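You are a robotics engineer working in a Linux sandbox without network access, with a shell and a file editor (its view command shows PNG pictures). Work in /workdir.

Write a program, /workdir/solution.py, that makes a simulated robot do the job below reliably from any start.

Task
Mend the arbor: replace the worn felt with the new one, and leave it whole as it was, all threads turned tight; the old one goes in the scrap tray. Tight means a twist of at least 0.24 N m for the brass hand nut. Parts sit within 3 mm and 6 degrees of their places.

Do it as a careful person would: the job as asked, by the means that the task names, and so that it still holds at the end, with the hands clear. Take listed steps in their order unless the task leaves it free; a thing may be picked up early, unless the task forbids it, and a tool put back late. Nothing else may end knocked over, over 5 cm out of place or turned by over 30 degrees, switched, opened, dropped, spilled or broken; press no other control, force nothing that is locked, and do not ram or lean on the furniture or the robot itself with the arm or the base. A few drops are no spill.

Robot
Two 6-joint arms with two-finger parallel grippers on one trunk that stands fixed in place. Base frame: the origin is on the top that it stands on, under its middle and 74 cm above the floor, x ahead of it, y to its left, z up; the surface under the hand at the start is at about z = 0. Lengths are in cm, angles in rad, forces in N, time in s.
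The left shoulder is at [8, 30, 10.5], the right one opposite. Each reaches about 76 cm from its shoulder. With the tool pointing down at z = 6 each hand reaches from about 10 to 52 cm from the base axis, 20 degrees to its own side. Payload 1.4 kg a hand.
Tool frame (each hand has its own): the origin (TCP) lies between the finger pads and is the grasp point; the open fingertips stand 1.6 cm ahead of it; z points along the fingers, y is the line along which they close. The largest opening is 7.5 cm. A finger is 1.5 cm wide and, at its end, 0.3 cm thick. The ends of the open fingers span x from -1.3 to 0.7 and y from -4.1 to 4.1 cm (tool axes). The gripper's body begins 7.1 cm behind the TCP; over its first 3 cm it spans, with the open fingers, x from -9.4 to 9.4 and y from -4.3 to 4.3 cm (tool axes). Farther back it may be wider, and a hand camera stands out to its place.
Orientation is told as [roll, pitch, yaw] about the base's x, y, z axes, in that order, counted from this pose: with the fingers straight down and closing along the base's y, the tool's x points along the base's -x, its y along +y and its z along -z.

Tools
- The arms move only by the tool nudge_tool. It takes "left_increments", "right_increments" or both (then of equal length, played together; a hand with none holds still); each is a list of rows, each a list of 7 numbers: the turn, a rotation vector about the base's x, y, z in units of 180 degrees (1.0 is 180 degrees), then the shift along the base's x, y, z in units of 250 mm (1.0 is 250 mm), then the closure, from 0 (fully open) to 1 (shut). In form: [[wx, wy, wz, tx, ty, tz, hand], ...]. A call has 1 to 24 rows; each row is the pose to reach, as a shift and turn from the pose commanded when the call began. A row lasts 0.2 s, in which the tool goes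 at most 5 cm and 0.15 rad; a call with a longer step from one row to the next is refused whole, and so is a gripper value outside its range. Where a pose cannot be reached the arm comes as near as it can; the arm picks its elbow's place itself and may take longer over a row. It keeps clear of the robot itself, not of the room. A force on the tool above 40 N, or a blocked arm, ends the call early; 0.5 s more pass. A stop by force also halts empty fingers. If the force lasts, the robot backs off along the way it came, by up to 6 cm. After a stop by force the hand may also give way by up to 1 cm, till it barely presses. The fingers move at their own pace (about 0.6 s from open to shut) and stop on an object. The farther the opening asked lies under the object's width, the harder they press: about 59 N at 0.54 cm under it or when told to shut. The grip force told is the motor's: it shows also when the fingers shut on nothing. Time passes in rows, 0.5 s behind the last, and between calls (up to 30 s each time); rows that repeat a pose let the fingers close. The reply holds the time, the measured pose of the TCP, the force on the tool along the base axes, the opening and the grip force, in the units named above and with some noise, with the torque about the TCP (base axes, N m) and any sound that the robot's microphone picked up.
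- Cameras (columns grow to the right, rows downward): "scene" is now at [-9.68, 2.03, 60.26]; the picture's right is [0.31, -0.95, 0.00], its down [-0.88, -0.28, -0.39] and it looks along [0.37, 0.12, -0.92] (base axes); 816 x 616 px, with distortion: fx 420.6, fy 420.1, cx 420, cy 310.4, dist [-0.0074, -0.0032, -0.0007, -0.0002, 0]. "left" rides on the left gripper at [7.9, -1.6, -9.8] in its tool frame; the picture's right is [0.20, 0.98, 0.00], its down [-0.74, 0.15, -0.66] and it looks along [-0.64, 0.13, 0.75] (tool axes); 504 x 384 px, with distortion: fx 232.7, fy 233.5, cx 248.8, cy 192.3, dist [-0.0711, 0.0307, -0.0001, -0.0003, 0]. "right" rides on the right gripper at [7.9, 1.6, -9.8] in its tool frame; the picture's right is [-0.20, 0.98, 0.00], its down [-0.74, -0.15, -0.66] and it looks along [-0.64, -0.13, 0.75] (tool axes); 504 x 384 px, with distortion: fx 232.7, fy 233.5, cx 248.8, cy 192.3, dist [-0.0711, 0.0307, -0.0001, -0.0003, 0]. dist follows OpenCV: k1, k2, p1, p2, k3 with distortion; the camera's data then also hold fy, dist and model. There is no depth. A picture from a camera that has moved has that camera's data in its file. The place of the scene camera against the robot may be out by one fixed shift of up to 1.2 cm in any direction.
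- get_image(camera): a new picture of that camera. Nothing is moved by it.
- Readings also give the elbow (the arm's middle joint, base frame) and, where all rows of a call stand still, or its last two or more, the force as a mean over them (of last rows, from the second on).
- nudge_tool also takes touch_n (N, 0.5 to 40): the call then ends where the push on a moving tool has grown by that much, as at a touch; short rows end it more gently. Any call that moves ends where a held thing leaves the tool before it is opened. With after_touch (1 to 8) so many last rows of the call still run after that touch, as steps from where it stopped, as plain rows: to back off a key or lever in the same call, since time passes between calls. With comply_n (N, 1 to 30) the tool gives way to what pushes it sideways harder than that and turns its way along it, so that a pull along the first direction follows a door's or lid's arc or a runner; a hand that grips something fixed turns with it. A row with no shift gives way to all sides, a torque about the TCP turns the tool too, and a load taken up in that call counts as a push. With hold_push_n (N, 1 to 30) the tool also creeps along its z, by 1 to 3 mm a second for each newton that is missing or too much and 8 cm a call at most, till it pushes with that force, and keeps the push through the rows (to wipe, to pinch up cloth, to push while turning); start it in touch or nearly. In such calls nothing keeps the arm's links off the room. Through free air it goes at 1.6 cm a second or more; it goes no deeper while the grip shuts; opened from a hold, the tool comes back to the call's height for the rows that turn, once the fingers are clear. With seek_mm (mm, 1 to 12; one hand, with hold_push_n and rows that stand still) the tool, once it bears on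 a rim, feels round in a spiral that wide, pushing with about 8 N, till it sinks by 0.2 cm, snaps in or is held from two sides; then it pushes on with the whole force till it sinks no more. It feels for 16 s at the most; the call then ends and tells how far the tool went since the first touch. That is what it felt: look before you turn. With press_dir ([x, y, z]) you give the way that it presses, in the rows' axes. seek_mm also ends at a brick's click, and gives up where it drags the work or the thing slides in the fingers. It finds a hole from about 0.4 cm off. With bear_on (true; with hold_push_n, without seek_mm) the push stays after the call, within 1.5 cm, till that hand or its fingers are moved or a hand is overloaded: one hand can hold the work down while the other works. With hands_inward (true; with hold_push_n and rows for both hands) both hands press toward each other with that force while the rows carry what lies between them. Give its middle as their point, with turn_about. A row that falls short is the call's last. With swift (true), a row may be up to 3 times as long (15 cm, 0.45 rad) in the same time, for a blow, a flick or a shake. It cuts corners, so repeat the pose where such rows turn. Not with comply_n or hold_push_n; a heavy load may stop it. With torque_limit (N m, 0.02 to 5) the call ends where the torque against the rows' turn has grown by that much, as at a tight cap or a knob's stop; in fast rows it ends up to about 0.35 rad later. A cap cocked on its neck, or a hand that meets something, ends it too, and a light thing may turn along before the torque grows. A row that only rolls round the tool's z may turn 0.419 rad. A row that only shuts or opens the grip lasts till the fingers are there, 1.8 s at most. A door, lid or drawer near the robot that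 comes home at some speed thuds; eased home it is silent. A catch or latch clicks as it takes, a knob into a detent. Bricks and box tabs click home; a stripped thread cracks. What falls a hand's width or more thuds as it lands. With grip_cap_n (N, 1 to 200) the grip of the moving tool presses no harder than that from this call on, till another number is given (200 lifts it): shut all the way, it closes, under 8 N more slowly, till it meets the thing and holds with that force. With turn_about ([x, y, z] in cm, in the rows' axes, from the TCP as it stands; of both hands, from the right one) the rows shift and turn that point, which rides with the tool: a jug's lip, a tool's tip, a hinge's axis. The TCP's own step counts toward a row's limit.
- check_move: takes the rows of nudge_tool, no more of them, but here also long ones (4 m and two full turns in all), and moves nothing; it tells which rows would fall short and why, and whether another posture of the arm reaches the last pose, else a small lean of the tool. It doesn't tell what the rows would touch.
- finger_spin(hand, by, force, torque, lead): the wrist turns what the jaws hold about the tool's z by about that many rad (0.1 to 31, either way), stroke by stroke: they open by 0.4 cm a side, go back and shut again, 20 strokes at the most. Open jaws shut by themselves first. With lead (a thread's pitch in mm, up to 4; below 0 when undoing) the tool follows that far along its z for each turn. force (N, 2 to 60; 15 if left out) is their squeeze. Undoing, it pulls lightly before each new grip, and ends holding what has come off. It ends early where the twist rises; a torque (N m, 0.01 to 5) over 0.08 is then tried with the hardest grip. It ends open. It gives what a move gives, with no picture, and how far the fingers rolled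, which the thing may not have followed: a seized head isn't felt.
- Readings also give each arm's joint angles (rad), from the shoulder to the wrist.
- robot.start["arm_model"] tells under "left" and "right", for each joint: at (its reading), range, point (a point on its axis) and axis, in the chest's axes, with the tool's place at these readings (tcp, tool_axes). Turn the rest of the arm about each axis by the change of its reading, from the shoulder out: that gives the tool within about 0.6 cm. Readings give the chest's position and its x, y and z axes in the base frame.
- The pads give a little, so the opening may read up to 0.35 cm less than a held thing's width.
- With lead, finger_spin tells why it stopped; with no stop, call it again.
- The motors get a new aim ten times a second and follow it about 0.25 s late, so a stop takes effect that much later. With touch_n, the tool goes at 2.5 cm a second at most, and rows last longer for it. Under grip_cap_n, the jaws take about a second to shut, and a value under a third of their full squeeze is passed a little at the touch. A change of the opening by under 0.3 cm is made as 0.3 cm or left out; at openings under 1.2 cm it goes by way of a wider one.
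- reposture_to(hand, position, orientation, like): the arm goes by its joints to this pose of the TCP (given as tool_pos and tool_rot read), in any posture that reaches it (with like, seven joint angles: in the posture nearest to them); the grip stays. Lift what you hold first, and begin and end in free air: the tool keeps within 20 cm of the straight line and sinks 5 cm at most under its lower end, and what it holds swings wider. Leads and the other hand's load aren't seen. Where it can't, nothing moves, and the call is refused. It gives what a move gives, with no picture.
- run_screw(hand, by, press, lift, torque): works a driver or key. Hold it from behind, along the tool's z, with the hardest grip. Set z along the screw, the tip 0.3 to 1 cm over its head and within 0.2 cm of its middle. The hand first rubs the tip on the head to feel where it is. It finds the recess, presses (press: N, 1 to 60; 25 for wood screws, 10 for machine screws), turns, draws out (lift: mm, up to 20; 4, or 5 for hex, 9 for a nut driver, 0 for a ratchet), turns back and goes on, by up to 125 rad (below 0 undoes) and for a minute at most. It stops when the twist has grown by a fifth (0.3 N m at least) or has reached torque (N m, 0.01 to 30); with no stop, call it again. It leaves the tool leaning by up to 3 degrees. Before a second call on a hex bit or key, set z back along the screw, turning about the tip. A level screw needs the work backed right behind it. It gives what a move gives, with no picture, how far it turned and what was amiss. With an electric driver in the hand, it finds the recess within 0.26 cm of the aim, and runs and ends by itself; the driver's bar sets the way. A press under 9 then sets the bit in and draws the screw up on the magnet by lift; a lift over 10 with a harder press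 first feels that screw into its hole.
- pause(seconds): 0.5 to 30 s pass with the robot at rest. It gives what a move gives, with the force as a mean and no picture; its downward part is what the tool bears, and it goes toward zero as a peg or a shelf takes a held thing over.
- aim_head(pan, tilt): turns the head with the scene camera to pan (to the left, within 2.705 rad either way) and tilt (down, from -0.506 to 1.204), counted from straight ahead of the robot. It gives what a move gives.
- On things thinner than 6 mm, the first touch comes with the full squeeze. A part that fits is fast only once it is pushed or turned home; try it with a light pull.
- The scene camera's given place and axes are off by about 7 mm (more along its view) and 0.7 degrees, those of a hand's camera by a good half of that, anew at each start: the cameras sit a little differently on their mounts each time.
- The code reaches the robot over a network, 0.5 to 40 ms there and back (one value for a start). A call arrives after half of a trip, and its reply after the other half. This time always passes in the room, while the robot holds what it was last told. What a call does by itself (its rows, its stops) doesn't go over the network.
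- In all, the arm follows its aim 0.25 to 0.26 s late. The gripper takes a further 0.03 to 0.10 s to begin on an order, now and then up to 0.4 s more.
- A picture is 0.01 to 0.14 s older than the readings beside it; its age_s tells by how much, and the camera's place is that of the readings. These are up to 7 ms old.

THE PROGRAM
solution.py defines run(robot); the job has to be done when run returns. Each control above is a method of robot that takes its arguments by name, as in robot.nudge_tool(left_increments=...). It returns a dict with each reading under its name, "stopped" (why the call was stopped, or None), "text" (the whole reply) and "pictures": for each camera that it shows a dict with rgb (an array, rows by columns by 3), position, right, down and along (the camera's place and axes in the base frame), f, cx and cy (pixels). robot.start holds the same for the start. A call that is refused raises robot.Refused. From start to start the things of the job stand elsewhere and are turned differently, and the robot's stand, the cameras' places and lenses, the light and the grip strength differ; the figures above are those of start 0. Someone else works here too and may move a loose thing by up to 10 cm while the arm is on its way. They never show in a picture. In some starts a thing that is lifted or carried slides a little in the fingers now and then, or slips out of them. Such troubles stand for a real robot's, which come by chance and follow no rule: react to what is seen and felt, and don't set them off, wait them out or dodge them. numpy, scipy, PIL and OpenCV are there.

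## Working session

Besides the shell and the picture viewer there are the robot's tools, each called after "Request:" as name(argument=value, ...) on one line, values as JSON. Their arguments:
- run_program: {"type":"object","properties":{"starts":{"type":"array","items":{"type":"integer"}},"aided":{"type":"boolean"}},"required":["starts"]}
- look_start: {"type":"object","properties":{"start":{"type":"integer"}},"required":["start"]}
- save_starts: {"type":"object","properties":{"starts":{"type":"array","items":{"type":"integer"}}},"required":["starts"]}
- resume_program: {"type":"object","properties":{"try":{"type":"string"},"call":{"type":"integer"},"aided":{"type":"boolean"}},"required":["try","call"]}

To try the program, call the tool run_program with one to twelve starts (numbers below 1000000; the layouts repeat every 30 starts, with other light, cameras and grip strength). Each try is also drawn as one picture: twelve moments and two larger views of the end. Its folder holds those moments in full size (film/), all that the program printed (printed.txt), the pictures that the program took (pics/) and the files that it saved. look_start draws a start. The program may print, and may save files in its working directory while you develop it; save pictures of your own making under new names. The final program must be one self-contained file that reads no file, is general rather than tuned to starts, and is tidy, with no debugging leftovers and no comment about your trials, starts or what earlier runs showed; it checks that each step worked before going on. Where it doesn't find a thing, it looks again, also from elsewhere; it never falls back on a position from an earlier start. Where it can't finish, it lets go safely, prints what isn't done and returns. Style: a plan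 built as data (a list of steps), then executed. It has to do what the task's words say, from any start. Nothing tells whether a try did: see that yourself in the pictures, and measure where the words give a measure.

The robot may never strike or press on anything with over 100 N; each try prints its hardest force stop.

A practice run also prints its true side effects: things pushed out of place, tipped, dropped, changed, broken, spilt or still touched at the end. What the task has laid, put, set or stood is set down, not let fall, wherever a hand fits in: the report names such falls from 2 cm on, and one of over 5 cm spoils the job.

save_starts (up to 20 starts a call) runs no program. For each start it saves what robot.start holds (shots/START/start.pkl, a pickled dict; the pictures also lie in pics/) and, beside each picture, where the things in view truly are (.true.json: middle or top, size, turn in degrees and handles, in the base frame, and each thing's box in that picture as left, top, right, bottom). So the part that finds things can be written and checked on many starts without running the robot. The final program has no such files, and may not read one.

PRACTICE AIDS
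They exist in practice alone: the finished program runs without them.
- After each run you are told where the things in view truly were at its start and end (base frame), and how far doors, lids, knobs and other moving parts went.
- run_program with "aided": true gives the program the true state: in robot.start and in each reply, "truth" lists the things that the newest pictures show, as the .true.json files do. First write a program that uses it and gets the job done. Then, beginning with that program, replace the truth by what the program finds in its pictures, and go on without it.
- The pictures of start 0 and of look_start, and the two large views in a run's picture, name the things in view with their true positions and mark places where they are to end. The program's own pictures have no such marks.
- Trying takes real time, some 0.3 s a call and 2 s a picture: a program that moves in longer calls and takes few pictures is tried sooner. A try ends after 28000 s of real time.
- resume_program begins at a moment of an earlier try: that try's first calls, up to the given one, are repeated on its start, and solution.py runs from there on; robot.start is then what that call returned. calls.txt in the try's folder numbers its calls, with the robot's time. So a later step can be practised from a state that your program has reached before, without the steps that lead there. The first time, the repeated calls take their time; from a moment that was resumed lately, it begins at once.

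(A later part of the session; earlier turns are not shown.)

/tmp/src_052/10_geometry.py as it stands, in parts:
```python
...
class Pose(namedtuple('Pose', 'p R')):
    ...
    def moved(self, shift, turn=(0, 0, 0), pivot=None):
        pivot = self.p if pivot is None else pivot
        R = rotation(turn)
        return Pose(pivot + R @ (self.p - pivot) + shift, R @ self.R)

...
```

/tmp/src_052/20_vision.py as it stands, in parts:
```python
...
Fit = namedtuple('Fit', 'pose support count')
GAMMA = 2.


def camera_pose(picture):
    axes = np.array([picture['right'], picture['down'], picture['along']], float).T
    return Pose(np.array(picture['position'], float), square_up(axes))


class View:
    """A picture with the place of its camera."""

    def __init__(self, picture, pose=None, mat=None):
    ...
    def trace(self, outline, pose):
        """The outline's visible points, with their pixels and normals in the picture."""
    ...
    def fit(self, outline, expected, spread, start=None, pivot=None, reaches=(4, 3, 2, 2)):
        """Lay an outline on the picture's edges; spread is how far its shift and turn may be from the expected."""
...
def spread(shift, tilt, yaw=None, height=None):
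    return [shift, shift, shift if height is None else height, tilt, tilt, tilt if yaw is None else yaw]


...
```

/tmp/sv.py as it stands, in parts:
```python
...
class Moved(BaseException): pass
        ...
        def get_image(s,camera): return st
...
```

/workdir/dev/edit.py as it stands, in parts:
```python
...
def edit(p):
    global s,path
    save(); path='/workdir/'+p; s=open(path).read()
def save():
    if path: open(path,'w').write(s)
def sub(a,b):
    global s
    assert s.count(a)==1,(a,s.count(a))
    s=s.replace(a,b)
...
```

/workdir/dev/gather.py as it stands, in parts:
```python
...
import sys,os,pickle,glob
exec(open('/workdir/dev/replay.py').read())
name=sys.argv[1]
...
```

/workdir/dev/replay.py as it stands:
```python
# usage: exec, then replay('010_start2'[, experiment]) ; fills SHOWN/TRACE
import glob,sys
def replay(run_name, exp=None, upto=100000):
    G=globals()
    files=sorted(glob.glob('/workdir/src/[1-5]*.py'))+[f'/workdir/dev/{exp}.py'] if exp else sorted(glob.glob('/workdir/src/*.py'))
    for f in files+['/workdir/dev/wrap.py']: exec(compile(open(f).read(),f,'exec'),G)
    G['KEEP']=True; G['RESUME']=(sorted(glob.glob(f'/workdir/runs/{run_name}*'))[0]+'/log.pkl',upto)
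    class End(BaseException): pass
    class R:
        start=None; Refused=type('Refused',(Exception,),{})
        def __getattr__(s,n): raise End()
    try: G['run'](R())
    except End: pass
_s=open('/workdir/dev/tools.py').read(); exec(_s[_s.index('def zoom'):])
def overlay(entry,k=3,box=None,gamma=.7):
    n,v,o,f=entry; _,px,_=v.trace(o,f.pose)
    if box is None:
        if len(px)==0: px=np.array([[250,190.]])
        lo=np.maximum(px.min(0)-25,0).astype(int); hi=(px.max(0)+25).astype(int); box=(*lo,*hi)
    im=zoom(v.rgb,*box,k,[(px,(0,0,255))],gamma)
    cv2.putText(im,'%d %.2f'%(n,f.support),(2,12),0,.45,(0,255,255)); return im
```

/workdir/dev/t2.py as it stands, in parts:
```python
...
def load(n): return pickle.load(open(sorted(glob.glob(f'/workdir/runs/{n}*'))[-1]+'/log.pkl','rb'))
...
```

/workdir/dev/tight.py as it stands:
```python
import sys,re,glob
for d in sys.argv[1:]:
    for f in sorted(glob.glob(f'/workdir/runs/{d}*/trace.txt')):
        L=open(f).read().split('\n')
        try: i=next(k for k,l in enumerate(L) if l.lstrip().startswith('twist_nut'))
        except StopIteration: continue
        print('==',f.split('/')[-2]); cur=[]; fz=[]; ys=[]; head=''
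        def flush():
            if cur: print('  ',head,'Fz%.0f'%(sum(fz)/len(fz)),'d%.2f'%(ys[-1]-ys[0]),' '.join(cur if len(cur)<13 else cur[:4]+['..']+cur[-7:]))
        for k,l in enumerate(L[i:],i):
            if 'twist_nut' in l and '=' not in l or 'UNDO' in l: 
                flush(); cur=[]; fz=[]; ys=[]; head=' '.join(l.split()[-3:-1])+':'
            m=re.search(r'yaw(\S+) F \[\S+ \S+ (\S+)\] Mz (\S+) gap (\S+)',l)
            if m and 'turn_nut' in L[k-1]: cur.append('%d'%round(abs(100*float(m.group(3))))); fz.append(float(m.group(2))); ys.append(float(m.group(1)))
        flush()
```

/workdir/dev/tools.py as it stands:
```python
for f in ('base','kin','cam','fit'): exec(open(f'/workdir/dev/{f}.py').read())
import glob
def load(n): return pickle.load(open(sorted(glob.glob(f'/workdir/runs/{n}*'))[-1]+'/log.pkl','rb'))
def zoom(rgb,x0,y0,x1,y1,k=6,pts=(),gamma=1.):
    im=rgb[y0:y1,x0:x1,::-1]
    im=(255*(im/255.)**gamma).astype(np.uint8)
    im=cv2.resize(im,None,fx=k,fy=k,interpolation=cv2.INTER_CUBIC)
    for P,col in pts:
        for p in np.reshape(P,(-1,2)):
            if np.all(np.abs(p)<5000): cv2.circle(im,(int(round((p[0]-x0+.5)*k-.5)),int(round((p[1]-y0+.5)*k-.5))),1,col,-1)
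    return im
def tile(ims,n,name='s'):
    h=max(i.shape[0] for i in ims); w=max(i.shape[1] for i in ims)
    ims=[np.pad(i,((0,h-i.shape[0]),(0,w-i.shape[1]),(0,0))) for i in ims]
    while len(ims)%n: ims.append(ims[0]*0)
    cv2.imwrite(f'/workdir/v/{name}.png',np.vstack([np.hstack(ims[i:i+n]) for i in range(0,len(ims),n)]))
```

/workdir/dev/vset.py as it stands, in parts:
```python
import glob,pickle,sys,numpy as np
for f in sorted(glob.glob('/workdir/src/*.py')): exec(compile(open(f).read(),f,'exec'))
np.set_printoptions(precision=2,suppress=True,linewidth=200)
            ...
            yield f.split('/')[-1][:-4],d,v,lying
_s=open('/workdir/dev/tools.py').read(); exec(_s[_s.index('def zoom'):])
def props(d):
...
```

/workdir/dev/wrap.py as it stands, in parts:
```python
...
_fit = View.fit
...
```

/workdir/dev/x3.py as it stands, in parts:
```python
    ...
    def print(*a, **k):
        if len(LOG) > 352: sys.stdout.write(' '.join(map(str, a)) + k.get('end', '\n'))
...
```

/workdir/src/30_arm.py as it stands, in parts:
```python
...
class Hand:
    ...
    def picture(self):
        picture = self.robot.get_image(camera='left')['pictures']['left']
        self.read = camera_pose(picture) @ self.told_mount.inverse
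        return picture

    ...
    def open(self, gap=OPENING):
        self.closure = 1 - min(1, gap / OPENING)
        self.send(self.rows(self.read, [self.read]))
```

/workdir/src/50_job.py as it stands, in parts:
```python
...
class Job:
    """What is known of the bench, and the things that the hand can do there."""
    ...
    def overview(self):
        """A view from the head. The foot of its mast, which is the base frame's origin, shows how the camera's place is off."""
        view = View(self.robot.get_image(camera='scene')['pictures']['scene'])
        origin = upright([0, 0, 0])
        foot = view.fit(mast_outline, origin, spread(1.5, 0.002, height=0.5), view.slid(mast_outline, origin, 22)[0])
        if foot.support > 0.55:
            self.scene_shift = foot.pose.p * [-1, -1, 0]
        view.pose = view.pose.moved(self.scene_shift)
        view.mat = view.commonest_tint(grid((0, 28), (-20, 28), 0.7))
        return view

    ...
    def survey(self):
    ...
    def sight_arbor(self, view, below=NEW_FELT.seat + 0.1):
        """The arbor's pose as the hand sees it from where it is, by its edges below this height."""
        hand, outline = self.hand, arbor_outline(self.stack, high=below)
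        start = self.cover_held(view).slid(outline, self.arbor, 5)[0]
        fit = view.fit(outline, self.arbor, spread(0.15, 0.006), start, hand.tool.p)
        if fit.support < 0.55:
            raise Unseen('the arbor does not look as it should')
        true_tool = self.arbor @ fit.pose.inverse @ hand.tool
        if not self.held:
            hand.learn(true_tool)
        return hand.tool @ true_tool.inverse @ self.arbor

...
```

View /workdir/v/ext.png

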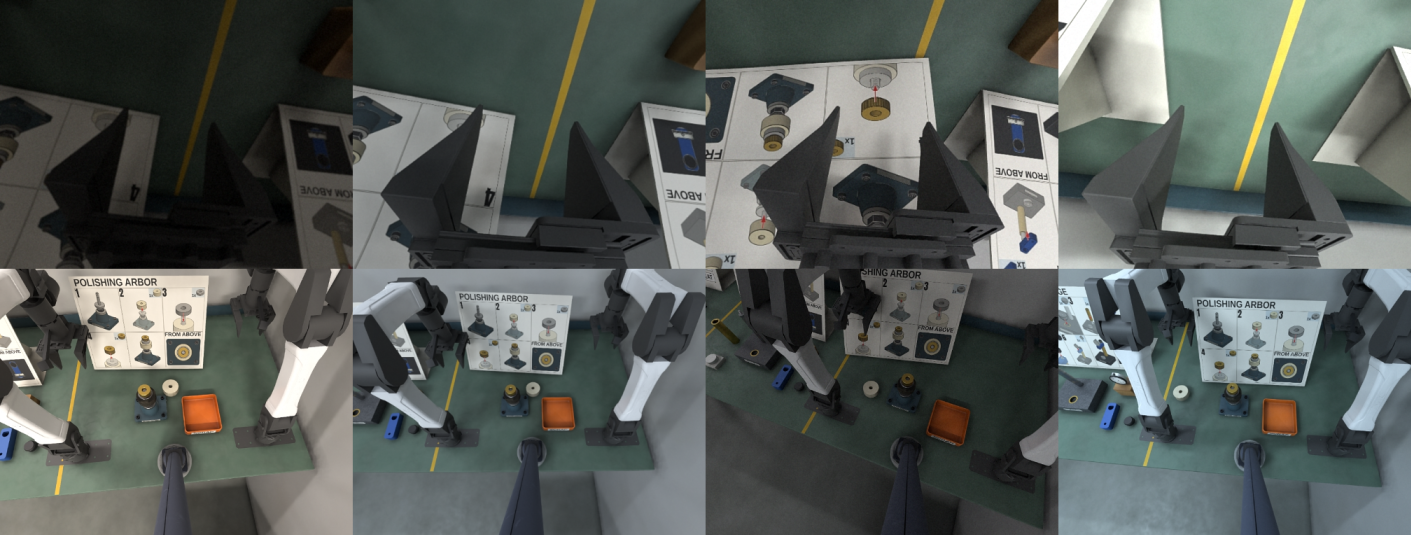

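Request:
run_program(starts=[1032,1004,1047,1013,1038,1030,1045,1048], aided=true)

```text
start 1032: the program ran to its end; ended at 892 s after 571 calls; force stops 0; side effects: none; picture: runs/056_start1032/film.png
truly, at the start (base frame, cm): new felt middle [26.2, -0.5, 1.3], turned -84.0 degrees; steel flange middle [19.0, 7.0, 11.5], turned -90.0 degrees; brass hand nut middle [19.0, 7.0, 12.9], turned -90.0 degrees; worn felt middle [19.0, 7.0, 9.7], turned -90.0 degrees; tray top [15.0, -10.0, 0.4], turned -90.0 degrees; gauge holder middle [23.0, 50.0, 2.4], turned -90.0 degrees; leaflet middle [45.6, 6.7, 13.3], turned -94.0 degrees; black clamp knob middle [9.0, 45.0, 1.1], turned 90.0 degrees; blue gauge arm middle [10.4, 53.0, 1.2], turned -86.0 degrees; scrap tray middle [15.0, -10.0, 1.5], turned -90.0 degrees; leaflet middle [41.9, 68.0, 13.3], turned -90.0 degrees
truly, at the end (base frame, cm): new felt middle [19.0, 7.0, 9.6], turned -135.0 degrees; steel flange middle [19.0, 7.0, 11.4], turned -90.0 degrees; brass hand nut middle [19.0, 7.0, 12.9], turned 179.0 degrees; worn felt middle [15.0, -9.9, 1.7], turned -130.0 degrees; tray top [15.0, -10.0, 0.4], turned -90.0 degrees; leaflet middle [45.6, 6.7, 13.3], turned -94.0 degrees; gauge holder middle [23.0, 50.0, 2.4], turned -90.0 degrees; black clamp knob middle [9.0, 45.0, 1.1], turned 90.0 degrees; scrap tray middle [15.0, -10.0, 1.5], turned -90.0 degrees; blue gauge arm middle [10.4, 53.0, 1.2], turned -86.0 degrees
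unscrew the nut and lay it aside: the arbor does not look as it should
unscrew the nut and lay it aside: the arbor does not look as it should
unscrew the nut and lay it aside: the arbor does not look as it should
unscrew the nut and lay it aside: the arbor does not look as it should
screw the nut down: the arbor does not look as it should
screw the nut down: the arbor does not look as it should
screw the nut down: the arbor does not look as it should
screw the nut down: the arbor does not look as it should
screw the nut down: the arbor does not look as it should
The arbor is mended.
calls 572 real 915 cpu 55 troubles ['TROUBLE in sight_arbor the arbor does not look as it should [(0.48, 147)]', 'TROUBLE in sight_arbor the arbor does not look as it should [(0.52, 147)]', 'TROUBLE in sight_arbor the arbor does not look as it should [(0.54, 147)]', 'TROUBLE in sight_arbor the arbor does not look as it should [(0.51, 147)]', 'TROUBLE in sight_arbor the arbor does not look as it should [(0.51, 148)]', 'TROUBLE in sight_arbor the arbor does not look as it should [(0.54, 148)]']

start 1004: the program ran to its end; ended at 602 s after 334 calls; force stops 0; side effects: none; picture: runs/056_start1004/film.png
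truly, at the start (base frame, cm): new felt middle [9.5, 15.0, 1.3], turned -42.0 degrees; steel flange middle [19.0, 7.0, 11.5], turned -90.0 degrees; brass hand nut middle [19.0, 7.0, 12.9], turned -90.0 degrees; worn felt middle [19.0, 7.0, 9.7], turned -90.0 degrees; tray top [15.0, -10.0, 0.4], turned -90.0 degrees; leaflet middle [37.5, 4.6, 13.3], turned -78.0 degrees; dial gauge middle [23.0, 50.0, 6.2], turned -90.0 degrees; gauge holder middle [23.0, 50.0, 2.4], turned -90.0 degrees; scrap tray middle [15.0, -10.0, 1.5], turned -90.0 degrees; black clamp knob middle [9.0, 45.0, 1.1], turned 90.0 degrees; leaflet middle [41.9, 68.0, 13.3], turned -90.0 degrees; blue gauge arm middle [10.4, 53.0, 1.2], turned -86.0 degrees
truly, at the end (base frame, cm): new felt middle [19.0, 7.0, 9.6], turned -67.0 degrees; steel flange middle [19.0, 7.0, 11.4], turned -84.0 degrees; brass hand nut middle [19.0, 7.0, 12.9], turned 161.0 degrees; worn felt middle [14.8, -9.8, 1.7], turned -130.0 degrees; tray top [15.0, -10.0, 0.4], turned -90.0 degrees; leaflet middle [37.5, 4.6, 13.3], turned -78.0 degrees; dial gauge middle [23.0, 50.0, 6.2], turned -90.0 degrees; black clamp knob middle [9.0, 45.0, 1.1], turned 90.0 degrees; scrap tray middle [15.0, -10.0, 1.5], turned -90.0 degrees; gauge holder middle [23.0, 50.0, 2.4], turned -90.0 degrees; blue gauge arm middle [10.4, 53.0, 1.2], turned -86.0 degrees
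The arbor is mended.
calls 335 real 608 cpu 22 troubles []

start 1047: the program ran to its end; ended at 616 s after 349 calls; force stops 0; side effects: none; picture: runs/056_start1047/film.png
truly, at the start (base frame, cm): new felt middle [10.1, 12.6, 1.3], turned 11.0 degrees; steel flange middle [19.0, 7.0, 11.5], turned -90.0 degrees; brass hand nut middle [19.0, 7.0, 12.9], turned -90.0 degrees; worn felt middle [19.0, 7.0, 9.7], turned -90.0 degrees; tray top [15.0, -10.0, 0.4], turned -90.0 degrees; gauge holder middle [23.0, 50.0, 2.4], turned -90.0 degrees; leaflet middle [45.2, 5.1, 13.3], turned -89.0 degrees; black clamp knob middle [9.0, 45.0, 1.1], turned 90.0 degrees; blue gauge arm middle [10.4, 53.0, 1.2], turned -86.0 degrees; scrap tray middle [15.0, -10.0, 1.5], turned -90.0 degrees; leaflet middle [41.9, 68.0, 13.3], turned -90.0 degrees; granite gauge stand middle [18.0, 68.0, 9.1], turned -90.0 degrees
truly, at the end (base frame, cm): new felt middle [19.0, 7.0, 9.6], turned 90.0 degrees; steel flange middle [19.0, 7.0, 11.4], turned 43.0 degrees; brass hand nut middle [19.0, 7.0, 12.9], turned -169.0 degrees; worn felt middle [15.3, -10.5, 1.7], turned -107.0 degrees; tray top [15.0, -10.0, 0.4], turned -90.0 degrees; leaflet middle [45.2, 5.1, 13.3], turned -89.0 degrees; dial gauge middle [23.0, 50.0, 6.2], turned -90.0 degrees; gauge holder middle [23.0, 50.0, 2.4], turned -90.0 degrees; black clamp knob middle [9.0, 45.0, 1.1], turned 90.0 degrees; scrap tray middle [15.0, -10.0, 1.5], turned -90.0 degrees; blue gauge arm middle [10.4, 53.0, 1.2], turned -86.0 degrees
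The arbor is mended.
calls 350 real 616 cpu 20 troubles []

start 1013: the program ran to its end; ended at 630 s after 352 calls; force stops 0; side effects: none; picture: runs/056_start1013/film.png
truly, at the start (base frame, cm): new felt middle [19.3, 20.7, 1.3], turned 142.0 degrees; steel flange middle [19.0, 7.0, 11.5], turned -90.0 degrees; brass hand nut middle [19.0, 7.0, 12.9], turned -90.0 degrees; worn felt middle [19.0, 7.0, 9.7], turned -90.0 degrees; tray top [15.0, -10.0, 0.4], turned -90.0 degrees; leaflet middle [45.1, 16.5, 13.3], turned -110.0 degrees; dial gauge middle [23.0, 50.0, 6.2], turned -90.0 degrees; gauge holder middle [23.0, 50.0, 2.4], turned -90.0 degrees; scrap tray middle [15.0, -10.0, 1.5], turned -90.0 degrees; black clamp knob middle [9.0, 45.0, 1.1], turned 90.0 degrees; leaflet middle [41.9, 68.0, 13.3], turned -90.0 degrees; blue gauge arm middle [10.4, 53.0, 1.2], turned -86.0 degrees
truly, at the end (base frame, cm): new felt middle [19.0, 7.0, 9.6], turned 87.0 degrees; steel flange middle [19.0, 7.0, 11.4], turned -78.0 degrees; brass hand nut middle [19.0, 7.0, 12.9], turned 161.0 degrees; worn felt middle [15.0, -10.2, 1.7], turned -107.0 degrees; tray top [15.0, -10.0, 0.4], turned -90.0 degrees; leaflet middle [45.1, 16.5, 13.3], turned -110.0 degrees; gauge holder middle [23.0, 50.0, 2.4], turned -90.0 degrees; black clamp knob middle [9.0, 45.0, 1.1], turned 90.0 degrees; scrap tray middle [15.0, -10.0, 1.5], turned -90.0 degrees; blue gauge arm middle [10.4, 53.0, 1.2], turned -86.0 degrees; leaflet middle [41.9, 68.0, 13.3], turned -90.0 degrees; granite gauge stand middle [18.0, 68.0, 9.1], turned -90.0 degrees
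The arbor is mended.
calls 353 real 655 cpu 20 troubles []

start 1038: the program ran to its end; ended at 619 s after 338 calls; force stops 0; side effects: none; picture: runs/056_start1038/film.png
truly, at the start (base frame, cm): new felt middle [17.6, 19.5, 1.3], turned 21.0 degrees; steel flange middle [19.0, 7.0, 11.5], turned -90.0 degrees; brass hand nut middle [19.0, 7.0, 12.9], turned -90.0 degrees; worn felt middle [19.0, 7.0, 9.7], turned -90.0 degrees; tray top [15.0, -10.0, 0.4], turned -90.0 degrees; leaflet middle [43.7, 18.0, 13.3], turned -76.0 degrees; gauge holder middle [23.0, 50.0, 2.4], turned -90.0 degrees; black clamp knob middle [9.0, 45.0, 1.1], turned 90.0 degrees; scrap tray middle [15.0, -10.0, 1.5], turned -90.0 degrees; blue gauge arm middle [10.4, 53.0, 1.2], turned -86.0 degrees; leaflet middle [41.9, 68.0, 13.3], turned -90.0 degrees; granite gauge stand middle [18.0, 68.0, 9.1], turned -90.0 degrees
truly, at the end (base frame, cm): new felt middle [19.0, 7.0, 9.6], turned -67.0 degrees; steel flange middle [19.0, 7.0, 11.4], turned -91.0 degrees; brass hand nut middle [19.0, 7.0, 12.9], turned 162.0 degrees; worn felt middle [15.3, -10.4, 1.7], turned -107.0 degrees; tray top [15.0, -10.0, 0.4], turned -90.0 degrees; leaflet middle [43.7, 18.0, 13.3], turned -76.0 degrees; dial gauge middle [23.0, 50.0, 6.2], turned -90.0 degrees; gauge holder middle [23.0, 50.0, 2.4], turned -90.0 degrees; scrap tray middle [15.0, -10.0, 1.5], turned -90.0 degrees; black clamp knob middle [9.0, 45.0, 1.1], turned 90.0 degrees; blue gauge arm middle [10.4, 53.0, 1.2], turned -86.0 degrees
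The arbor is mended.
calls 339 real 648 cpu 19 troubles []

start 1030: the program ran to its end; ended at 607 s after 347 calls; force stops 0; side effects: none; picture: runs/056_start1030/film.png
truly, at the start (base frame, cm): new felt middle [22.2, 28.3, 1.3], turned -115.0 degrees; steel flange middle [19.0, 7.0, 11.5], turned -90.0 degrees; brass hand nut middle [19.0, 7.0, 12.9], turned -90.0 degrees; worn felt middle [19.0, 7.0, 9.7], turned -90.0 degrees; tray top [15.0, -10.0, 0.4], turned -90.0 degrees; dial gauge middle [23.0, 50.0, 6.2], turned -90.0 degrees; gauge holder middle [23.0, 50.0, 2.4], turned -90.0 degrees; leaflet middle [38.7, 0.5, 13.3], turned -89.0 degrees; scrap tray middle [15.0, -10.0, 1.5], turned -90.0 degrees; black clamp knob middle [9.0, 45.0, 1.1], turned 90.0 degrees; leaflet middle [41.9, 68.0, 13.3], turned -90.0 degrees; blue gauge arm middle [10.4, 53.0, 1.2], turned -86.0 degrees; granite gauge stand middle [18.0, 68.0, 9.1], turned -90.0 degrees
truly, at the end (base frame, cm): new felt middle [19.0, 7.0, 9.6], turned 162.0 degrees; steel flange middle [19.0, 7.0, 11.4], turned -100.0 degrees; brass hand nut middle [19.0, 7.0, 12.9], turned -168.0 degrees; worn felt middle [14.8, -9.7, 1.7], turned -108.0 degrees; tray top [15.0, -10.0, 0.4], turned -90.0 degrees; leaflet middle [38.7, 0.5, 13.3], turned -89.0 degrees; dial gauge middle [23.0, 50.0, 6.2], turned -90.0 degrees; black clamp knob middle [9.0, 45.0, 1.1], turned 90.0 degrees; gauge holder middle [23.0, 50.0, 2.4], turned -90.0 degrees; scrap tray middle [15.0, -10.0, 1.5], turned -90.0 degrees; blue gauge arm middle [10.4, 53.0, 1.2], turned -86.0 degrees
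The arbor is mended.
calls 348 real 634 cpu 20 troubles []

start 1045: the program ran to its end; ended at 781 s after 474 calls; force stops 0; side effects: none; picture: runs/056_start1045/film.png
truly, at the start (base frame, cm): new felt middle [16.8, 24.5, 1.3], turned -33.0 degrees; steel flange middle [19.0, 7.0, 11.5], turned -90.0 degrees; brass hand nut middle [19.0, 7.0, 12.9], turned -90.0 degrees; worn felt middle [19.0, 7.0, 9.7], turned -90.0 degrees; tray top [15.0, -10.0, 0.4], turned -90.0 degrees; dial gauge middle [23.0, 50.0, 6.2], turned -90.0 degrees; gauge holder middle [23.0, 50.0, 2.4], turned -90.0 degrees; leaflet middle [35.6, -0.9, 13.3], turned -96.0 degrees; scrap tray middle [15.0, -10.0, 1.5], turned -90.0 degrees; black clamp knob middle [9.0, 45.0, 1.1], turned 90.0 degrees; leaflet middle [41.9, 68.0, 13.3], turned -90.0 degrees; blue gauge arm middle [10.4, 53.0, 1.2], turned -86.0 degrees; granite gauge stand middle [18.0, 68.0, 9.1], turned -90.0 degrees
truly, at the end (base frame, cm): new felt middle [19.0, 7.0, 9.6], turned -101.0 degrees; steel flange middle [19.0, 7.0, 11.4], turned -79.0 degrees; brass hand nut middle [19.0, 7.0, 12.9], turned -46.0 degrees; worn felt middle [14.9, -10.3, 1.7], turned -108.0 degrees; tray top [15.0, -10.0, 0.4], turned -90.0 degrees; leaflet middle [35.6, -0.9, 13.3], turned -96.0 degrees; dial gauge middle [23.0, 50.0, 6.2], turned -90.0 degrees; black clamp knob middle [9.0, 45.0, 1.1], turned 90.0 degrees; gauge holder middle [23.0, 50.0, 2.4], turned -90.0 degrees; scrap tray middle [15.0, -10.0, 1.5], turned -90.0 degrees; blue gauge arm middle [10.4, 53.0, 1.2], turned -86.0 degrees
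tighten the nut: the nut does not stay tight
The arbor is mended.
calls 475 real 862 cpu 23 troubles []

start 1048: the program ran to its end; ended at 623 s after 350 calls; force stops 0; side effects: none; picture: runs/056_start1048/film.png
truly, at the start (base frame, cm): new felt middle [16.2, 18.3, 1.3], turned -88.0 degrees; steel flange middle [19.0, 7.0, 11.5], turned -90.0 degrees; brass hand nut middle [19.0, 7.0, 12.9], turned -90.0 degrees; worn felt middle [19.0, 7.0, 9.7], turned -90.0 degrees; tray top [15.0, -10.0, 0.4], turned -90.0 degrees; dial gauge middle [23.0, 50.0, 6.2], turned -90.0 degrees; leaflet middle [38.0, 2.9, 13.3], turned -89.0 degrees; gauge holder middle [23.0, 50.0, 2.4], turned -90.0 degrees; scrap tray middle [15.0, -10.0, 1.5], turned -90.0 degrees; black clamp knob middle [9.0, 45.0, 1.1], turned 90.0 degrees; leaflet middle [41.9, 68.0, 13.3], turned -90.0 degrees; blue gauge arm middle [10.4, 53.0, 1.2], turned -86.0 degrees; granite gauge stand middle [18.0, 68.0, 9.1], turned -90.0 degrees
truly, at the end (base frame, cm): new felt middle [19.0, 7.0, 9.6], turned 179.0 degrees; steel flange middle [19.0, 7.0, 11.4], turned -68.0 degrees; brass hand nut middle [19.0, 7.0, 12.9], turned 163.0 degrees; worn felt middle [15.1, -10.2, 1.7], turned -106.0 degrees; tray top [15.0, -10.0, 0.4], turned -90.0 degrees; leaflet middle [38.0, 2.9, 13.3], turned -89.0 degrees; dial gauge middle [23.0, 50.0, 6.2], turned -90.0 degrees; black clamp knob middle [9.0, 45.0, 1.1], turned 90.0 degrees; gauge holder middle [23.0, 50.0, 2.4], turned -90.0 degrees; scrap tray middle [15.0, -10.0, 1.5], turned -90.0 degrees; blue gauge arm middle [10.4, 53.0, 1.2], turned -86.0 degrees
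The arbor is mended.
calls 351 real 653 cpu 21 troubles []
```

```bash
cd /workdir; python3 dev/tight.py 056_start1045; cat > /tmp/ny.py <<'E'
import pickle,glob,sys,re
for d in sys.argv[1:]:
  for f in sorted(glob.glob(f'/workdir/runs/{d}*/log.pkl')):
    L=pickle.load(open(f,'rb')); out=[]; 
    for i,(n,k,r) in enumerate(L):
        for t in r.get('truth',[]):
            if t['name']=='brass hand nut' and i>len(L)/2 and abs(t['centre'][0]-19)<.1 and t['centre'][2]<13.15:
                o='%.1f:%d'%(t['centre'][2],t['yaw'])
                if not out or out[-1]!=o: out.append(o)
    print(f.split('/')[-2],' '.join(out[-16:]))
E
python3 /tmp/ny.py 056 051 050
```

```text
== 056_start1045
   0.65 0.90: Fz7 d-0.02 14 21 45 53 64 67
   -0.42 -1.20: Fz-8 d0.35 9 8 4 6 .. 9 2 8 7 7 9 11
   0.60 0.00: Fz2 d1.73 14 10 10 11 .. 70 13 11 11 8 2 36
   0.65 0.90: Fz6 d-0.48 8 17 15 10 .. 18 25 40 45 60 58 67
   -0.42 -1.20: Fz-9 d0.06 1 3 15 12 22 27 46
   0.60 0.00: Fz1 d-0.06 3 7 11 18 43 39 43 64
056_start1004 13.1:-31 13.1:-76 13.1:-77 13.1:-76 13.1:-143 13.1:149 13.0:103 13.0:102 13.0:103 13.0:37 13.0:-32 12.9:-77 12.9:-143 12.9:161
056_start1013 13.1:-31 13.1:-77 13.1:-143 13.1:149 13.0:103 13.0:37 13.0:-32 12.9:-77 12.9:-143 12.9:161
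056_start1030 13.1:-2 13.1:-49 13.1:-114 13.1:178 13.0:133 13.0:67 13.0:-1 12.9:-47 12.9:-113 12.9:-167 12.9:-168
056_start1032 13.1:-56 13.1:-123 13.1:169 13.0:123 13.0:55 13.0:-14 12.9:-60 12.9:-128 12.9:179 12.9:178 12.9:179
056_start1038 13.1:-31 13.1:-76 13.1:-142 13.1:149 13.0:104 13.0:38 13.0:-31 12.9:-76 12.9:-77 12.9:-143 12.9:162
056_start1045 12.8:-33 12.8:-34 12.8:-35 12.8:-36 12.8:-37 12.8:-38 12.8:-39 12.8:-40 12.8:-41 12.8:-42 12.8:-43 12.8:-44 12.8:-46 12.9:-46 12.8:-46 12.9:-46
056_start1047 1.0:-90 13.1:0 13.1:-46 13.1:-112 13.1:180 13.0:134 13.0:135 13.0:67 13.0:-1 12.9:-47 13.0:-47 12.9:-112 12.9:-168 12.9:-169
056_start1048 13.1:-33 13.1:-78 13.1:-77 13.1:-143 13.1:148 13.0:103 13.0:37 13.0:-32 12.9:-78 12.9:-144 12.9:163
051_start18 12.9:-102 12.9:-103 12.9:-104 12.9:-105 12.9:-106 12.9:-107 13.0:75 13.1:-104 13.0:-172 13.0:120 13.0:74 12.9:8 12.9:-60 12.9:-107 12.9:-172 12.9:-178
050_start13 12.9:-15 12.9:-16 12.9:-18 13.0:165 13.1:-13 13.0:-81 13.0:-150 13.0:164 13.0:165 12.9:98 12.9:29 12.9:-17 12.9:-82 12.9:-138 12.8:-138 12.9:-138
050_start17 12.9:142 12.9:143 12.9:142 13.0:-37 13.0:-36 13.1:145 13.0:77 13.0:7 13.0:-40 13.0:-39 12.9:-110 12.9:-179 12.9:134 12.9:88 12.8:88 12.9:88
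050_start18 
050_start19 13.1:-1 13.1:-47 13.1:-113 13.1:179 13.0:133 13.0:132 13.0:133 13.0:67 13.0:-1 12.9:-47 12.9:-113 12.9:-169
050_start21 13.1:-32 13.1:-77 13.1:-78 13.1:-77 13.1:-144 13.0:148 13.0:103 13.0:37 13.0:-31 12.9:-78 12.9:-143 12.9:161
050_start23 12.8:148 12.8:146 12.8:145 12.8:144 12.8:143 12.8:142 12.8:141 12.8:140 12.8:139 12.8:138 12.8:136 12.8:135 12.8:134 12.9:134 12.8:134 12.9:134
050_start27 13.1:-45 13.1:-91 13.1:-159 13.0:131 13.0:85 13.0:84 13.0:16 13.0:-54 12.9:-101 12.9:-170 12.9:137
050_start28 13.1:-49 13.1:-97 13.1:-167 13.0:123 13.0:76 13.0:9 13.0:-60 12.9:-105 12.9:-172 12.9:133
050_start29 13.1:58 13.1:12 13.1:-53 13.1:-121 13.0:-168 13.0:127 13.0:59 12.9:13 12.9:-52 12.9:-109
050_start6 13.1:68 13.1:21 13.1:-49 13.0:-119 13.0:-165 13.0:128 13.0:60 12.9:14 12.9:-52 12.9:-108
050_start8 13.1:-84 13.1:-151 13.0:141 13.0:96 13.0:94 13.0:27 13.0:-42 12.9:-88 12.9:-156 12.9:150
050_start9 13.1:-61 13.1:-106 13.1:-172 13.1:119 13.0:73 13.0:7 13.0:-61 12.9:-107 12.9:-172 12.9:132 12.9:131 12.9:132 12.9:131 12.9:132
```

```bash
cd /workdir; cat > /tmp/ny2.py <<'E'
import pickle,glob,sys,re,numpy as np
for d in sys.argv[1:]:
  for f in sorted(glob.glob(f'/workdir/runs/{d}*/log.pkl')):
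    L=pickle.load(open(f,'rb')); T=open(f.replace('log.pkl','trace.txt')).read()
    ent=[int(m) for m in re.findall(r'#(\d+)',T[T.rindex('enter_spindle'):])][0] if 'enter_spindle' in T else 0
    ys=[];idx=[];zs=[]
    for i,(n,k,r) in enumerate(L):
        for t in r.get('truth',[]):
            if t['name']=='brass hand nut' and i>ent and abs(t['centre'][0]-19)<.15 and t['centre'][2]<14.2: ys.append(t['yaw']); idx.append(i); zs.append(t['centre'][2])
    if not ys: continue
    # unwrap using commanded direction
    tot=[0.]
    for a,b,i in zip(ys,ys[1:],idx[1:]):
        d=(b-a+180)%360-180
        n,k,r=L[i]
        if n=='nudge_tool' and abs(d)>120:
            w=k['left_increments'][-1][2]
            if w*d<0: d-=360*np.sign(d)
        tot.append(tot[-1]+d)
    marks=[]
    for m in re.finditer(r'twist_nut (\S+) \S+ \S+\n.*?#(\d+)',T,re.S):
        i=int(m.group(2)); j=np.searchsorted(idx,i)-1; marks.append('%s@%d'%(m.group(1),tot[j]))
    print(f.split('/')[-2],'z0',zs[0],' '.join(marks),'end',round(tot[-1]),zs[-1])
E
python3 /tmp/ny2.py 056 051 050 049
```

```text
056_start1004 z0 14.0 0.65@946 -0.42@946 0.60@946 end 946 12.9
056_start1013 z0 14.0 0.65@946 -0.42@946 0.60@946 end 946 12.9
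056_start1030 z0 14.0 0.65@957 -0.42@956 0.60@956 end 956 12.9
056_start1032 z0 14.0 0.65@1303 -0.42@1303 0.60@1303 end 1303 12.9
056_start1038 z0 14.0 0.65@955 -0.42@955 0.60@955 end 955 12.9
056_start1045 z0 14.0 0.65@956 -0.42@956 0.60@974 0.65@51 -0.42@32 0.60@32 end 32 12.9
056_start1047 z0 14.0 0.65@958 -0.42@957 0.60@957 end 957 12.9
056_start1048 z0 14.0 0.65@951 -0.42@951 0.60@951 end 951 12.9
051_start18 z0 14.0 0.65@957 -0.42@956 0.60@972 0.65@165 -0.42@165 0.60@165 end 165 12.9
050_start13 z0 14.0 0.65@944 -0.42@944 0.60@962 0.65@104 -0.42@104 0.60@104 end 104 12.9
050_start17 z0 14.0 0.65@929 -0.42@929 0.60@949 0.65@155 -0.42@155 0.60@155 end 155 12.9
050_start18 z0 12.9  end -2144 14.1
050_start19 z0 14.0 0.65@946 -0.42@946 0.60@946 end 946 12.9
050_start21 z0 14.0 0.65@937 -0.42@937 0.60@937 end 937 12.9
050_start23 z0 14.0 0.65@956 -0.42@955 0.60@973 0.65@55 -0.42@27 0.60@27 end 27 12.9
050_start27 z0 14.0 0.65@929 -0.42@929 0.60@929 end 929 12.9
050_start28 z0 14.0 0.65@926 -0.42@926 0.60@926 end 926 12.9
050_start29 z0 14.0 0.65@955 -0.42@955 0.60@955 end 955 12.9
050_start6 z0 14.0 0.65@926 -0.42@926 0.60@926 end 926 12.9
050_start8 z0 14.0 0.65@1290 -0.42@1290 0.60@1290 end 1290 12.9
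050_start9 z0 14.0 0.65@946 -0.42@946 0.60@946 end 946 12.9
049_start10 z0 14.0 0.65@939 -0.42@939 0.60@939 end 939 12.9
049_start13 z0 14.0 0.65@944 -0.42@944 0.60@944 end 944 12.9
049_start18 z0 14.0 0.65@940 -0.42@940 0.60@940 end 940 12.9
049_start19 z0 14.0 0.65@941 -0.42@941 0.60@941 end 941 12.9
049_start21 z0 14.0 0.65@950 -0.42@950 0.60@950 end 950 12.9
049_start23 z0 14.0 0.65@955 -0.42@955 0.60@955 end 955 12.9
049_start24 z0 14.0 0.65@1303 -0.42@1303 0.60@1303 end 1303 12.9
049_start25 z0 14.0 0.65@951 -0.42@951 0.60@951 end 951 12.9
049_start26 z0 14.0 0.65@955 -0.42@955 0.60@955 end 955 12.9
049_start3 z0 14.0 0.65@925 -0.42@925 0.60@925 end 925 12.9
049_start8 z0 14.0 0.65@1305 -0.42@1305 0.60@1305 end 1305 12.9
```

```bash
cd /workdir; python3 - <<'E'
import pickle,glob,numpy as np
for f in sorted(glob.glob('runs/056*/log.pkl')+glob.glob('runs/050*/log.pkl')[:5]+glob.glob('runs/04[4-9]_start2/log.pkl')+glob.glob('runs/04[4-9]_start14/log.pkl')):
    L=pickle.load(open(f,'rb'))
    for cam in ('left','scene'):
        ims=[r['pictures'][cam]['rgb'][::4,::4] for n,k,r in L[1:] if n=='get_image' and k['camera']==cam]
        m=np.array([i.mean() for i in ims]); 
        print(f.split('/')[1] if cam=='left' else '  scene', 'mean',np.percentile(m,[0,25,50,75,100]).round() if cam=='left' else m.mean().round(), 'start %d'%L[0][2]['pictures'][cam]['rgb'].mean() if cam=='left' else '',end='')
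    print()
E
```

```text
044_start14 mean [56. 65. 68. 73. 81.] start 72  scene mean 97.0 
044_start2 mean [52. 60. 64. 71. 77.] start 63  scene mean 116.0 
050_start17 mean [ 66.  81.  89.  94. 108.] start 96  scene mean 97.0 
050_start21 mean [66. 76. 78. 83. 93.] start 84  scene mean 97.0 
050_start23 mean [66. 74. 77. 82. 93.] start 97  scene mean 102.0 
050_start29 mean [ 89.  98. 103. 107. 122.] start 118  scene mean 124.0 
050_start6 mean [ 73.  89.  94. 101. 113.] start 91  scene mean 121.0 
056_start1004 mean [64. 72. 75. 80. 88.] start 90  scene mean 95.0 
056_start1013 mean [67. 74. 78. 82. 94.] start 86  scene mean 95.0 
056_start1030 mean [ 81.  95. 107. 114. 128.] start 123  scene mean 109.0 
056_start1032 mean [22. 25. 27. 29. 34.] start 29  scene mean 118.0 
056_start1038 mean [ 72.  87.  92.  95. 104.] start 100  scene mean 53.0 
056_start1045 mean [ 81.  96. 106. 111. 122.] start 116  scene mean 129.0 
056_start1047 mean [ 91.  98. 102. 107. 120.] start 111  scene mean 116.0 
056_start1048 mean [60. 70. 76. 82. 96.] start 82  scene mean 101.0 
```

```bash
cd /workdir; cat > /tmp/gain.py <<'E'
import sys,io,contextlib
exec(open('/workdir/dev/replay.py').read())
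with contextlib.redirect_stdout(io.StringIO()): replay('056_start1032',upto=330)
import collections
R=collections.defaultdict(list)
for n,v,o,f in SHOWN:
    if v.rgb.shape[1]>600 or type(v).__name__!='View' or f.support<.35: continue
    q=o.__qualname__.split('.')[0]; row=[f.support]
    for g in (1.8,2.4,3.):
        w=View({**v.picture,'rgb':v.rgb*g},v.pose); w.open=v.open
        row.append(_fit(w,o,f.pose,spread(.1,.005)).support)
        if g==2.4: wrong=_fit(w,o,f.pose.moved([.9,.7,0]),spread(.1,.005)).support
    R[q].append(row+[wrong])
for q,r in R.items(): print(q,len(r),'min',np.min(r,0).round(2),'med',np.median(r,0).round(2),'max',np.max(r,0).round(2))
E
python3 /tmp/gain.py
```

```text
finger_outline 42 min [0.47 0.66 0.68 0.68 0.22] med [0.63 0.78 0.81 0.82 0.26] max [0.93 0.94 0.95 0.95 0.3 ]
arbor_outline 60 min [0.48 0.6  0.61 0.61 0.17] med [0.65 0.77 0.79 0.79 0.26] max [0.79 0.87 0.89 0.89 0.38]
Job 51 min [0.41 0.44 0.45 0.45 0.18] med [0.73 0.8  0.8  0.8  0.45] max [0.95 0.95 0.95 0.95 0.77]
part_outline 63 min [0.36 0.37 0.43 0.43 0.1 ] med [0.72 0.81 0.83 0.84 0.23] max [0.97 0.99 0.99 0.99 0.42]
lying_outline 63 min [0.35 0.38 0.39 0.41 0.09] med [0.42 0.52 0.56 0.57 0.33] max [0.97 0.97 0.97 0.97 0.44]
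tray_outline 2 min [0.65 0.74 0.77 0.78 0.28] med [0.74 0.8  0.82 0.83 0.31] max [0.84 0.86 0.87 0.87 0.33]
```

```bash
cd /workdir; sed -i 's/for g in (1.8,2.4,3.):/for g,sg in ((2.4,0),(2.4,.5),(2.41,.7),(2.41,1.)):/; s/v.rgb\*g}/cv2.GaussianBlur(v.rgb*g,(0,0),sg) if sg else v.rgb*g}/' /tmp/gain.py; python3 /tmp/gain.py
```

```text
finger_outline 42 min [0.47 0.68 0.67 0.65 0.64 0.17] med [0.63 0.81 0.81 0.8  0.8  0.23] max [0.93 0.95 0.95 0.96 0.94 0.28]
arbor_outline 60 min [0.48 0.61 0.6  0.61 0.59 0.13] med [0.65 0.79 0.78 0.77 0.75 0.22] max [0.79 0.89 0.88 0.88 0.88 0.3 ]
Job 51 min [0.41 0.45 0.42 0.41 0.41 0.16] med [0.73 0.8  0.8  0.78 0.73 0.45] max [0.95 0.95 0.95 0.95 0.95 0.78]
part_outline 63 min [0.36 0.43 0.46 0.42 0.37 0.1 ] med [0.72 0.83 0.8  0.79 0.76 0.18] max [0.97 0.99 0.99 0.99 0.99 0.38]
lying_outline 63 min [0.35 0.39 0.39 0.37 0.33 0.07] med [0.42 0.56 0.52 0.49 0.46 0.29] max [0.97 0.97 0.97 0.96 0.96 0.4 ]
tray_outline 2 min [0.65 0.77 0.71 0.69 0.65 0.26] med [0.74 0.82 0.8  0.8  0.79 0.27] max [0.84 0.87 0.89 0.91 0.93 0.28]
```

```bash
cd /workdir; python3 - <<'E'
exec(open('dev/edit.py').read())
edit('src/20_vision.py')
sub('''GAMMA = 2.

''','''GAMMA = 2.
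USUAL_BRIGHTNESS = 80


def take_picture(robot, camera):
    """A new picture; that of a dark camera is made as bright as is usual."""
    picture = robot.get_image(camera=camera)['pictures'][camera]
    gain = max(1., USUAL_BRIGHTNESS / robot.start['pictures'][camera]['rgb'].mean())
    return {**picture, 'rgb': gain * picture['rgb']}

''')
edit('src/30_arm.py')
sub("picture = self.robot.get_image(camera='left')['pictures']['left']","picture = take_picture(self.robot, 'left')")
edit('src/50_job.py')
sub("View(self.robot.get_image(camera='scene')['pictures']['scene'])","View(take_picture(self.robot, 'scene'))")
sub("""        if fit.support < 0.55:
            raise Unseen""","""        if fit.support < 0.5:
            raise Unseen""")
save()
E
dev/build.sh; python3 /tmp/sv.py 1038 1026 1002 1047 36; grep -c Unseen solution.py; grep -n "troubl\|TROUBLE" runs/056_start1032/trace.txt | head -0; python3 - <<'E'
import re,glob
for f in sorted(glob.glob('/workdir/runs/056*/trace.txt')):
    t=open(f).read()
    g=[float(x) for x in re.findall(r' gauge \d+\.\d+ \((\d\.\d+)',t)]
    s=[float(x) for x in re.findall(r' arbor \[.*?\[\((\d\.\d+), \d+\)\] tool',t)]
    gr=[max(map(float,re.findall(r'\((\d\.\d+),',x))) for x in re.findall(r' grasp .*',t)]
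    fi=[float(x) for x in re.findall(r' find .*axis.*? \[\((\d\.\d+)',t)]
    print(f.split('/')[-2],'gauge',min(g),'arbor',min(s),'grasp',min(gr),'find',min(fi),'entries',t.count('enter_spindle'),'steer in entry',len(re.findall(r'n24 d',t)))
E
```

```text
1743 solution.py
1038 arbor 0.04 tray 0.23 leaflet 1.73 felt 0.22 fing 0.93 0.91 0.85 0.75 0.93 mean 52 100
1026 arbor 0.36 tray 0.55 leaflet 2.65 felt 0.63 fing 0.97 0.96 0.84 0.76 0.98 mean 79 80
1002 arbor 0.42 tray 0.55 leaflet 3.85 felt 1.13 fing 0.98 0.64 0.63 0.93 0.98 mean 99 73
1047 arbor 0.53 tray 1.02 leaflet 2.44 felt 0.51 fing 0.98 0.64 0.81 0.95 0.98 mean 115 111
36 arbor 0.15 tray 0.42 leaflet 3.65 felt 0.47 fing 0.98 0.94 0.8 0.97 0.98 mean 77 68
3
056_start1004 gauge 0.73 arbor 0.8 grasp 0.77 find 0.8 entries 3 steer in entry 14
056_start1013 gauge 0.86 arbor 0.86 grasp 0.87 find 0.86 entries 3 steer in entry 13
056_start1030 gauge 0.8 arbor 0.87 grasp 0.84 find 0.82 entries 3 steer in entry 15
056_start1032 gauge 0.64 arbor 0.55 grasp 0.57 find 0.54 entries 6 steer in entry 24
056_start1038 gauge 0.86 arbor 0.86 grasp 0.83 find 0.91 entries 3 steer in entry 12
056_start1045 gauge 0.61 arbor 0.82 grasp 0.71 find 0.86 entries 3 steer in entry 21
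056_start1047 gauge 0.83 arbor 0.87 grasp 0.84 find 0.84 entries 3 steer in entry 15
056_start1048 gauge 0.8 arbor 0.84 grasp 0.78 find 0.83 entries 3 steer in entry 14
```

```bash
cd /workdir; cat > /tmp/sv2.py <<'E'
import sys,glob,pickle,json
for f in sorted(glob.glob('/workdir/src/*.py')): exec(compile(open(f).read(),f,'exec'),globals())
_s=open('/workdir/dev/tools.py').read(); exec(_s[_s.index('def zoom'):])
np.set_printoptions(precision=2,suppress=True)
ims=[]
_fit=View.fit; S=[]
def lf(self,o,e,*a,**k):
    r=_fit(self,o,e,*a,**k); S.append((self,o,r)); return r
View.fit=lf
for n in sys.argv[1:]:
    st=pickle.load(open(f'/workdir/shots/{n}/start.pkl','rb'))
    class R:
        start=st
        def get_image(s,camera): return st
    S.clear(); job=Job(R()); job.survey(); row=[]
    for q in ('mast','arbor'):
        v,o,r=max([s for s in S if q in s[1].__qualname__],key=lambda s:s[2].support)
        print(n,q,r.support,r.pose.p,np.degrees(r.pose.R[:2,2]))
        v.open[:]=1
        px=v.trace(o,r.pose)[1]; c=px.mean(0).astype(int)
        row.append(zoom(v.rgb.astype(np.uint8),c[0]-55,c[1]-55,c[0]+55,c[1]+55,4,[(px,(0,0,255))],.7))
    ims.append(np.vstack(row))
cv2.imwrite('/workdir/v/sv2.png',np.hstack(ims))
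E
python3 /tmp/sv2.py 1002 1047 1004
```

```text
1002 mast 0.6382978723404256 [-0.25  0.74 -0.64] [0. 0.]
1002 arbor 0.6291079812206573 [18.69  6.71 -1.16] [-0.21  0.25]
1047 mast 0.6382978723404256 [-1.02  0.57 -0.02] [0. 0.]
1047 arbor 0.8111888111888111 [19.36  7.38  0.4 ] [ 0.43 -0.29]
1004 mast 0.7021276595744681 [ 0.71 -0.45 -0.04] [-0. -0.]
1004 arbor 0.8484848484848485 [18.92  7.28  0.77] [0.26 0.61]
```

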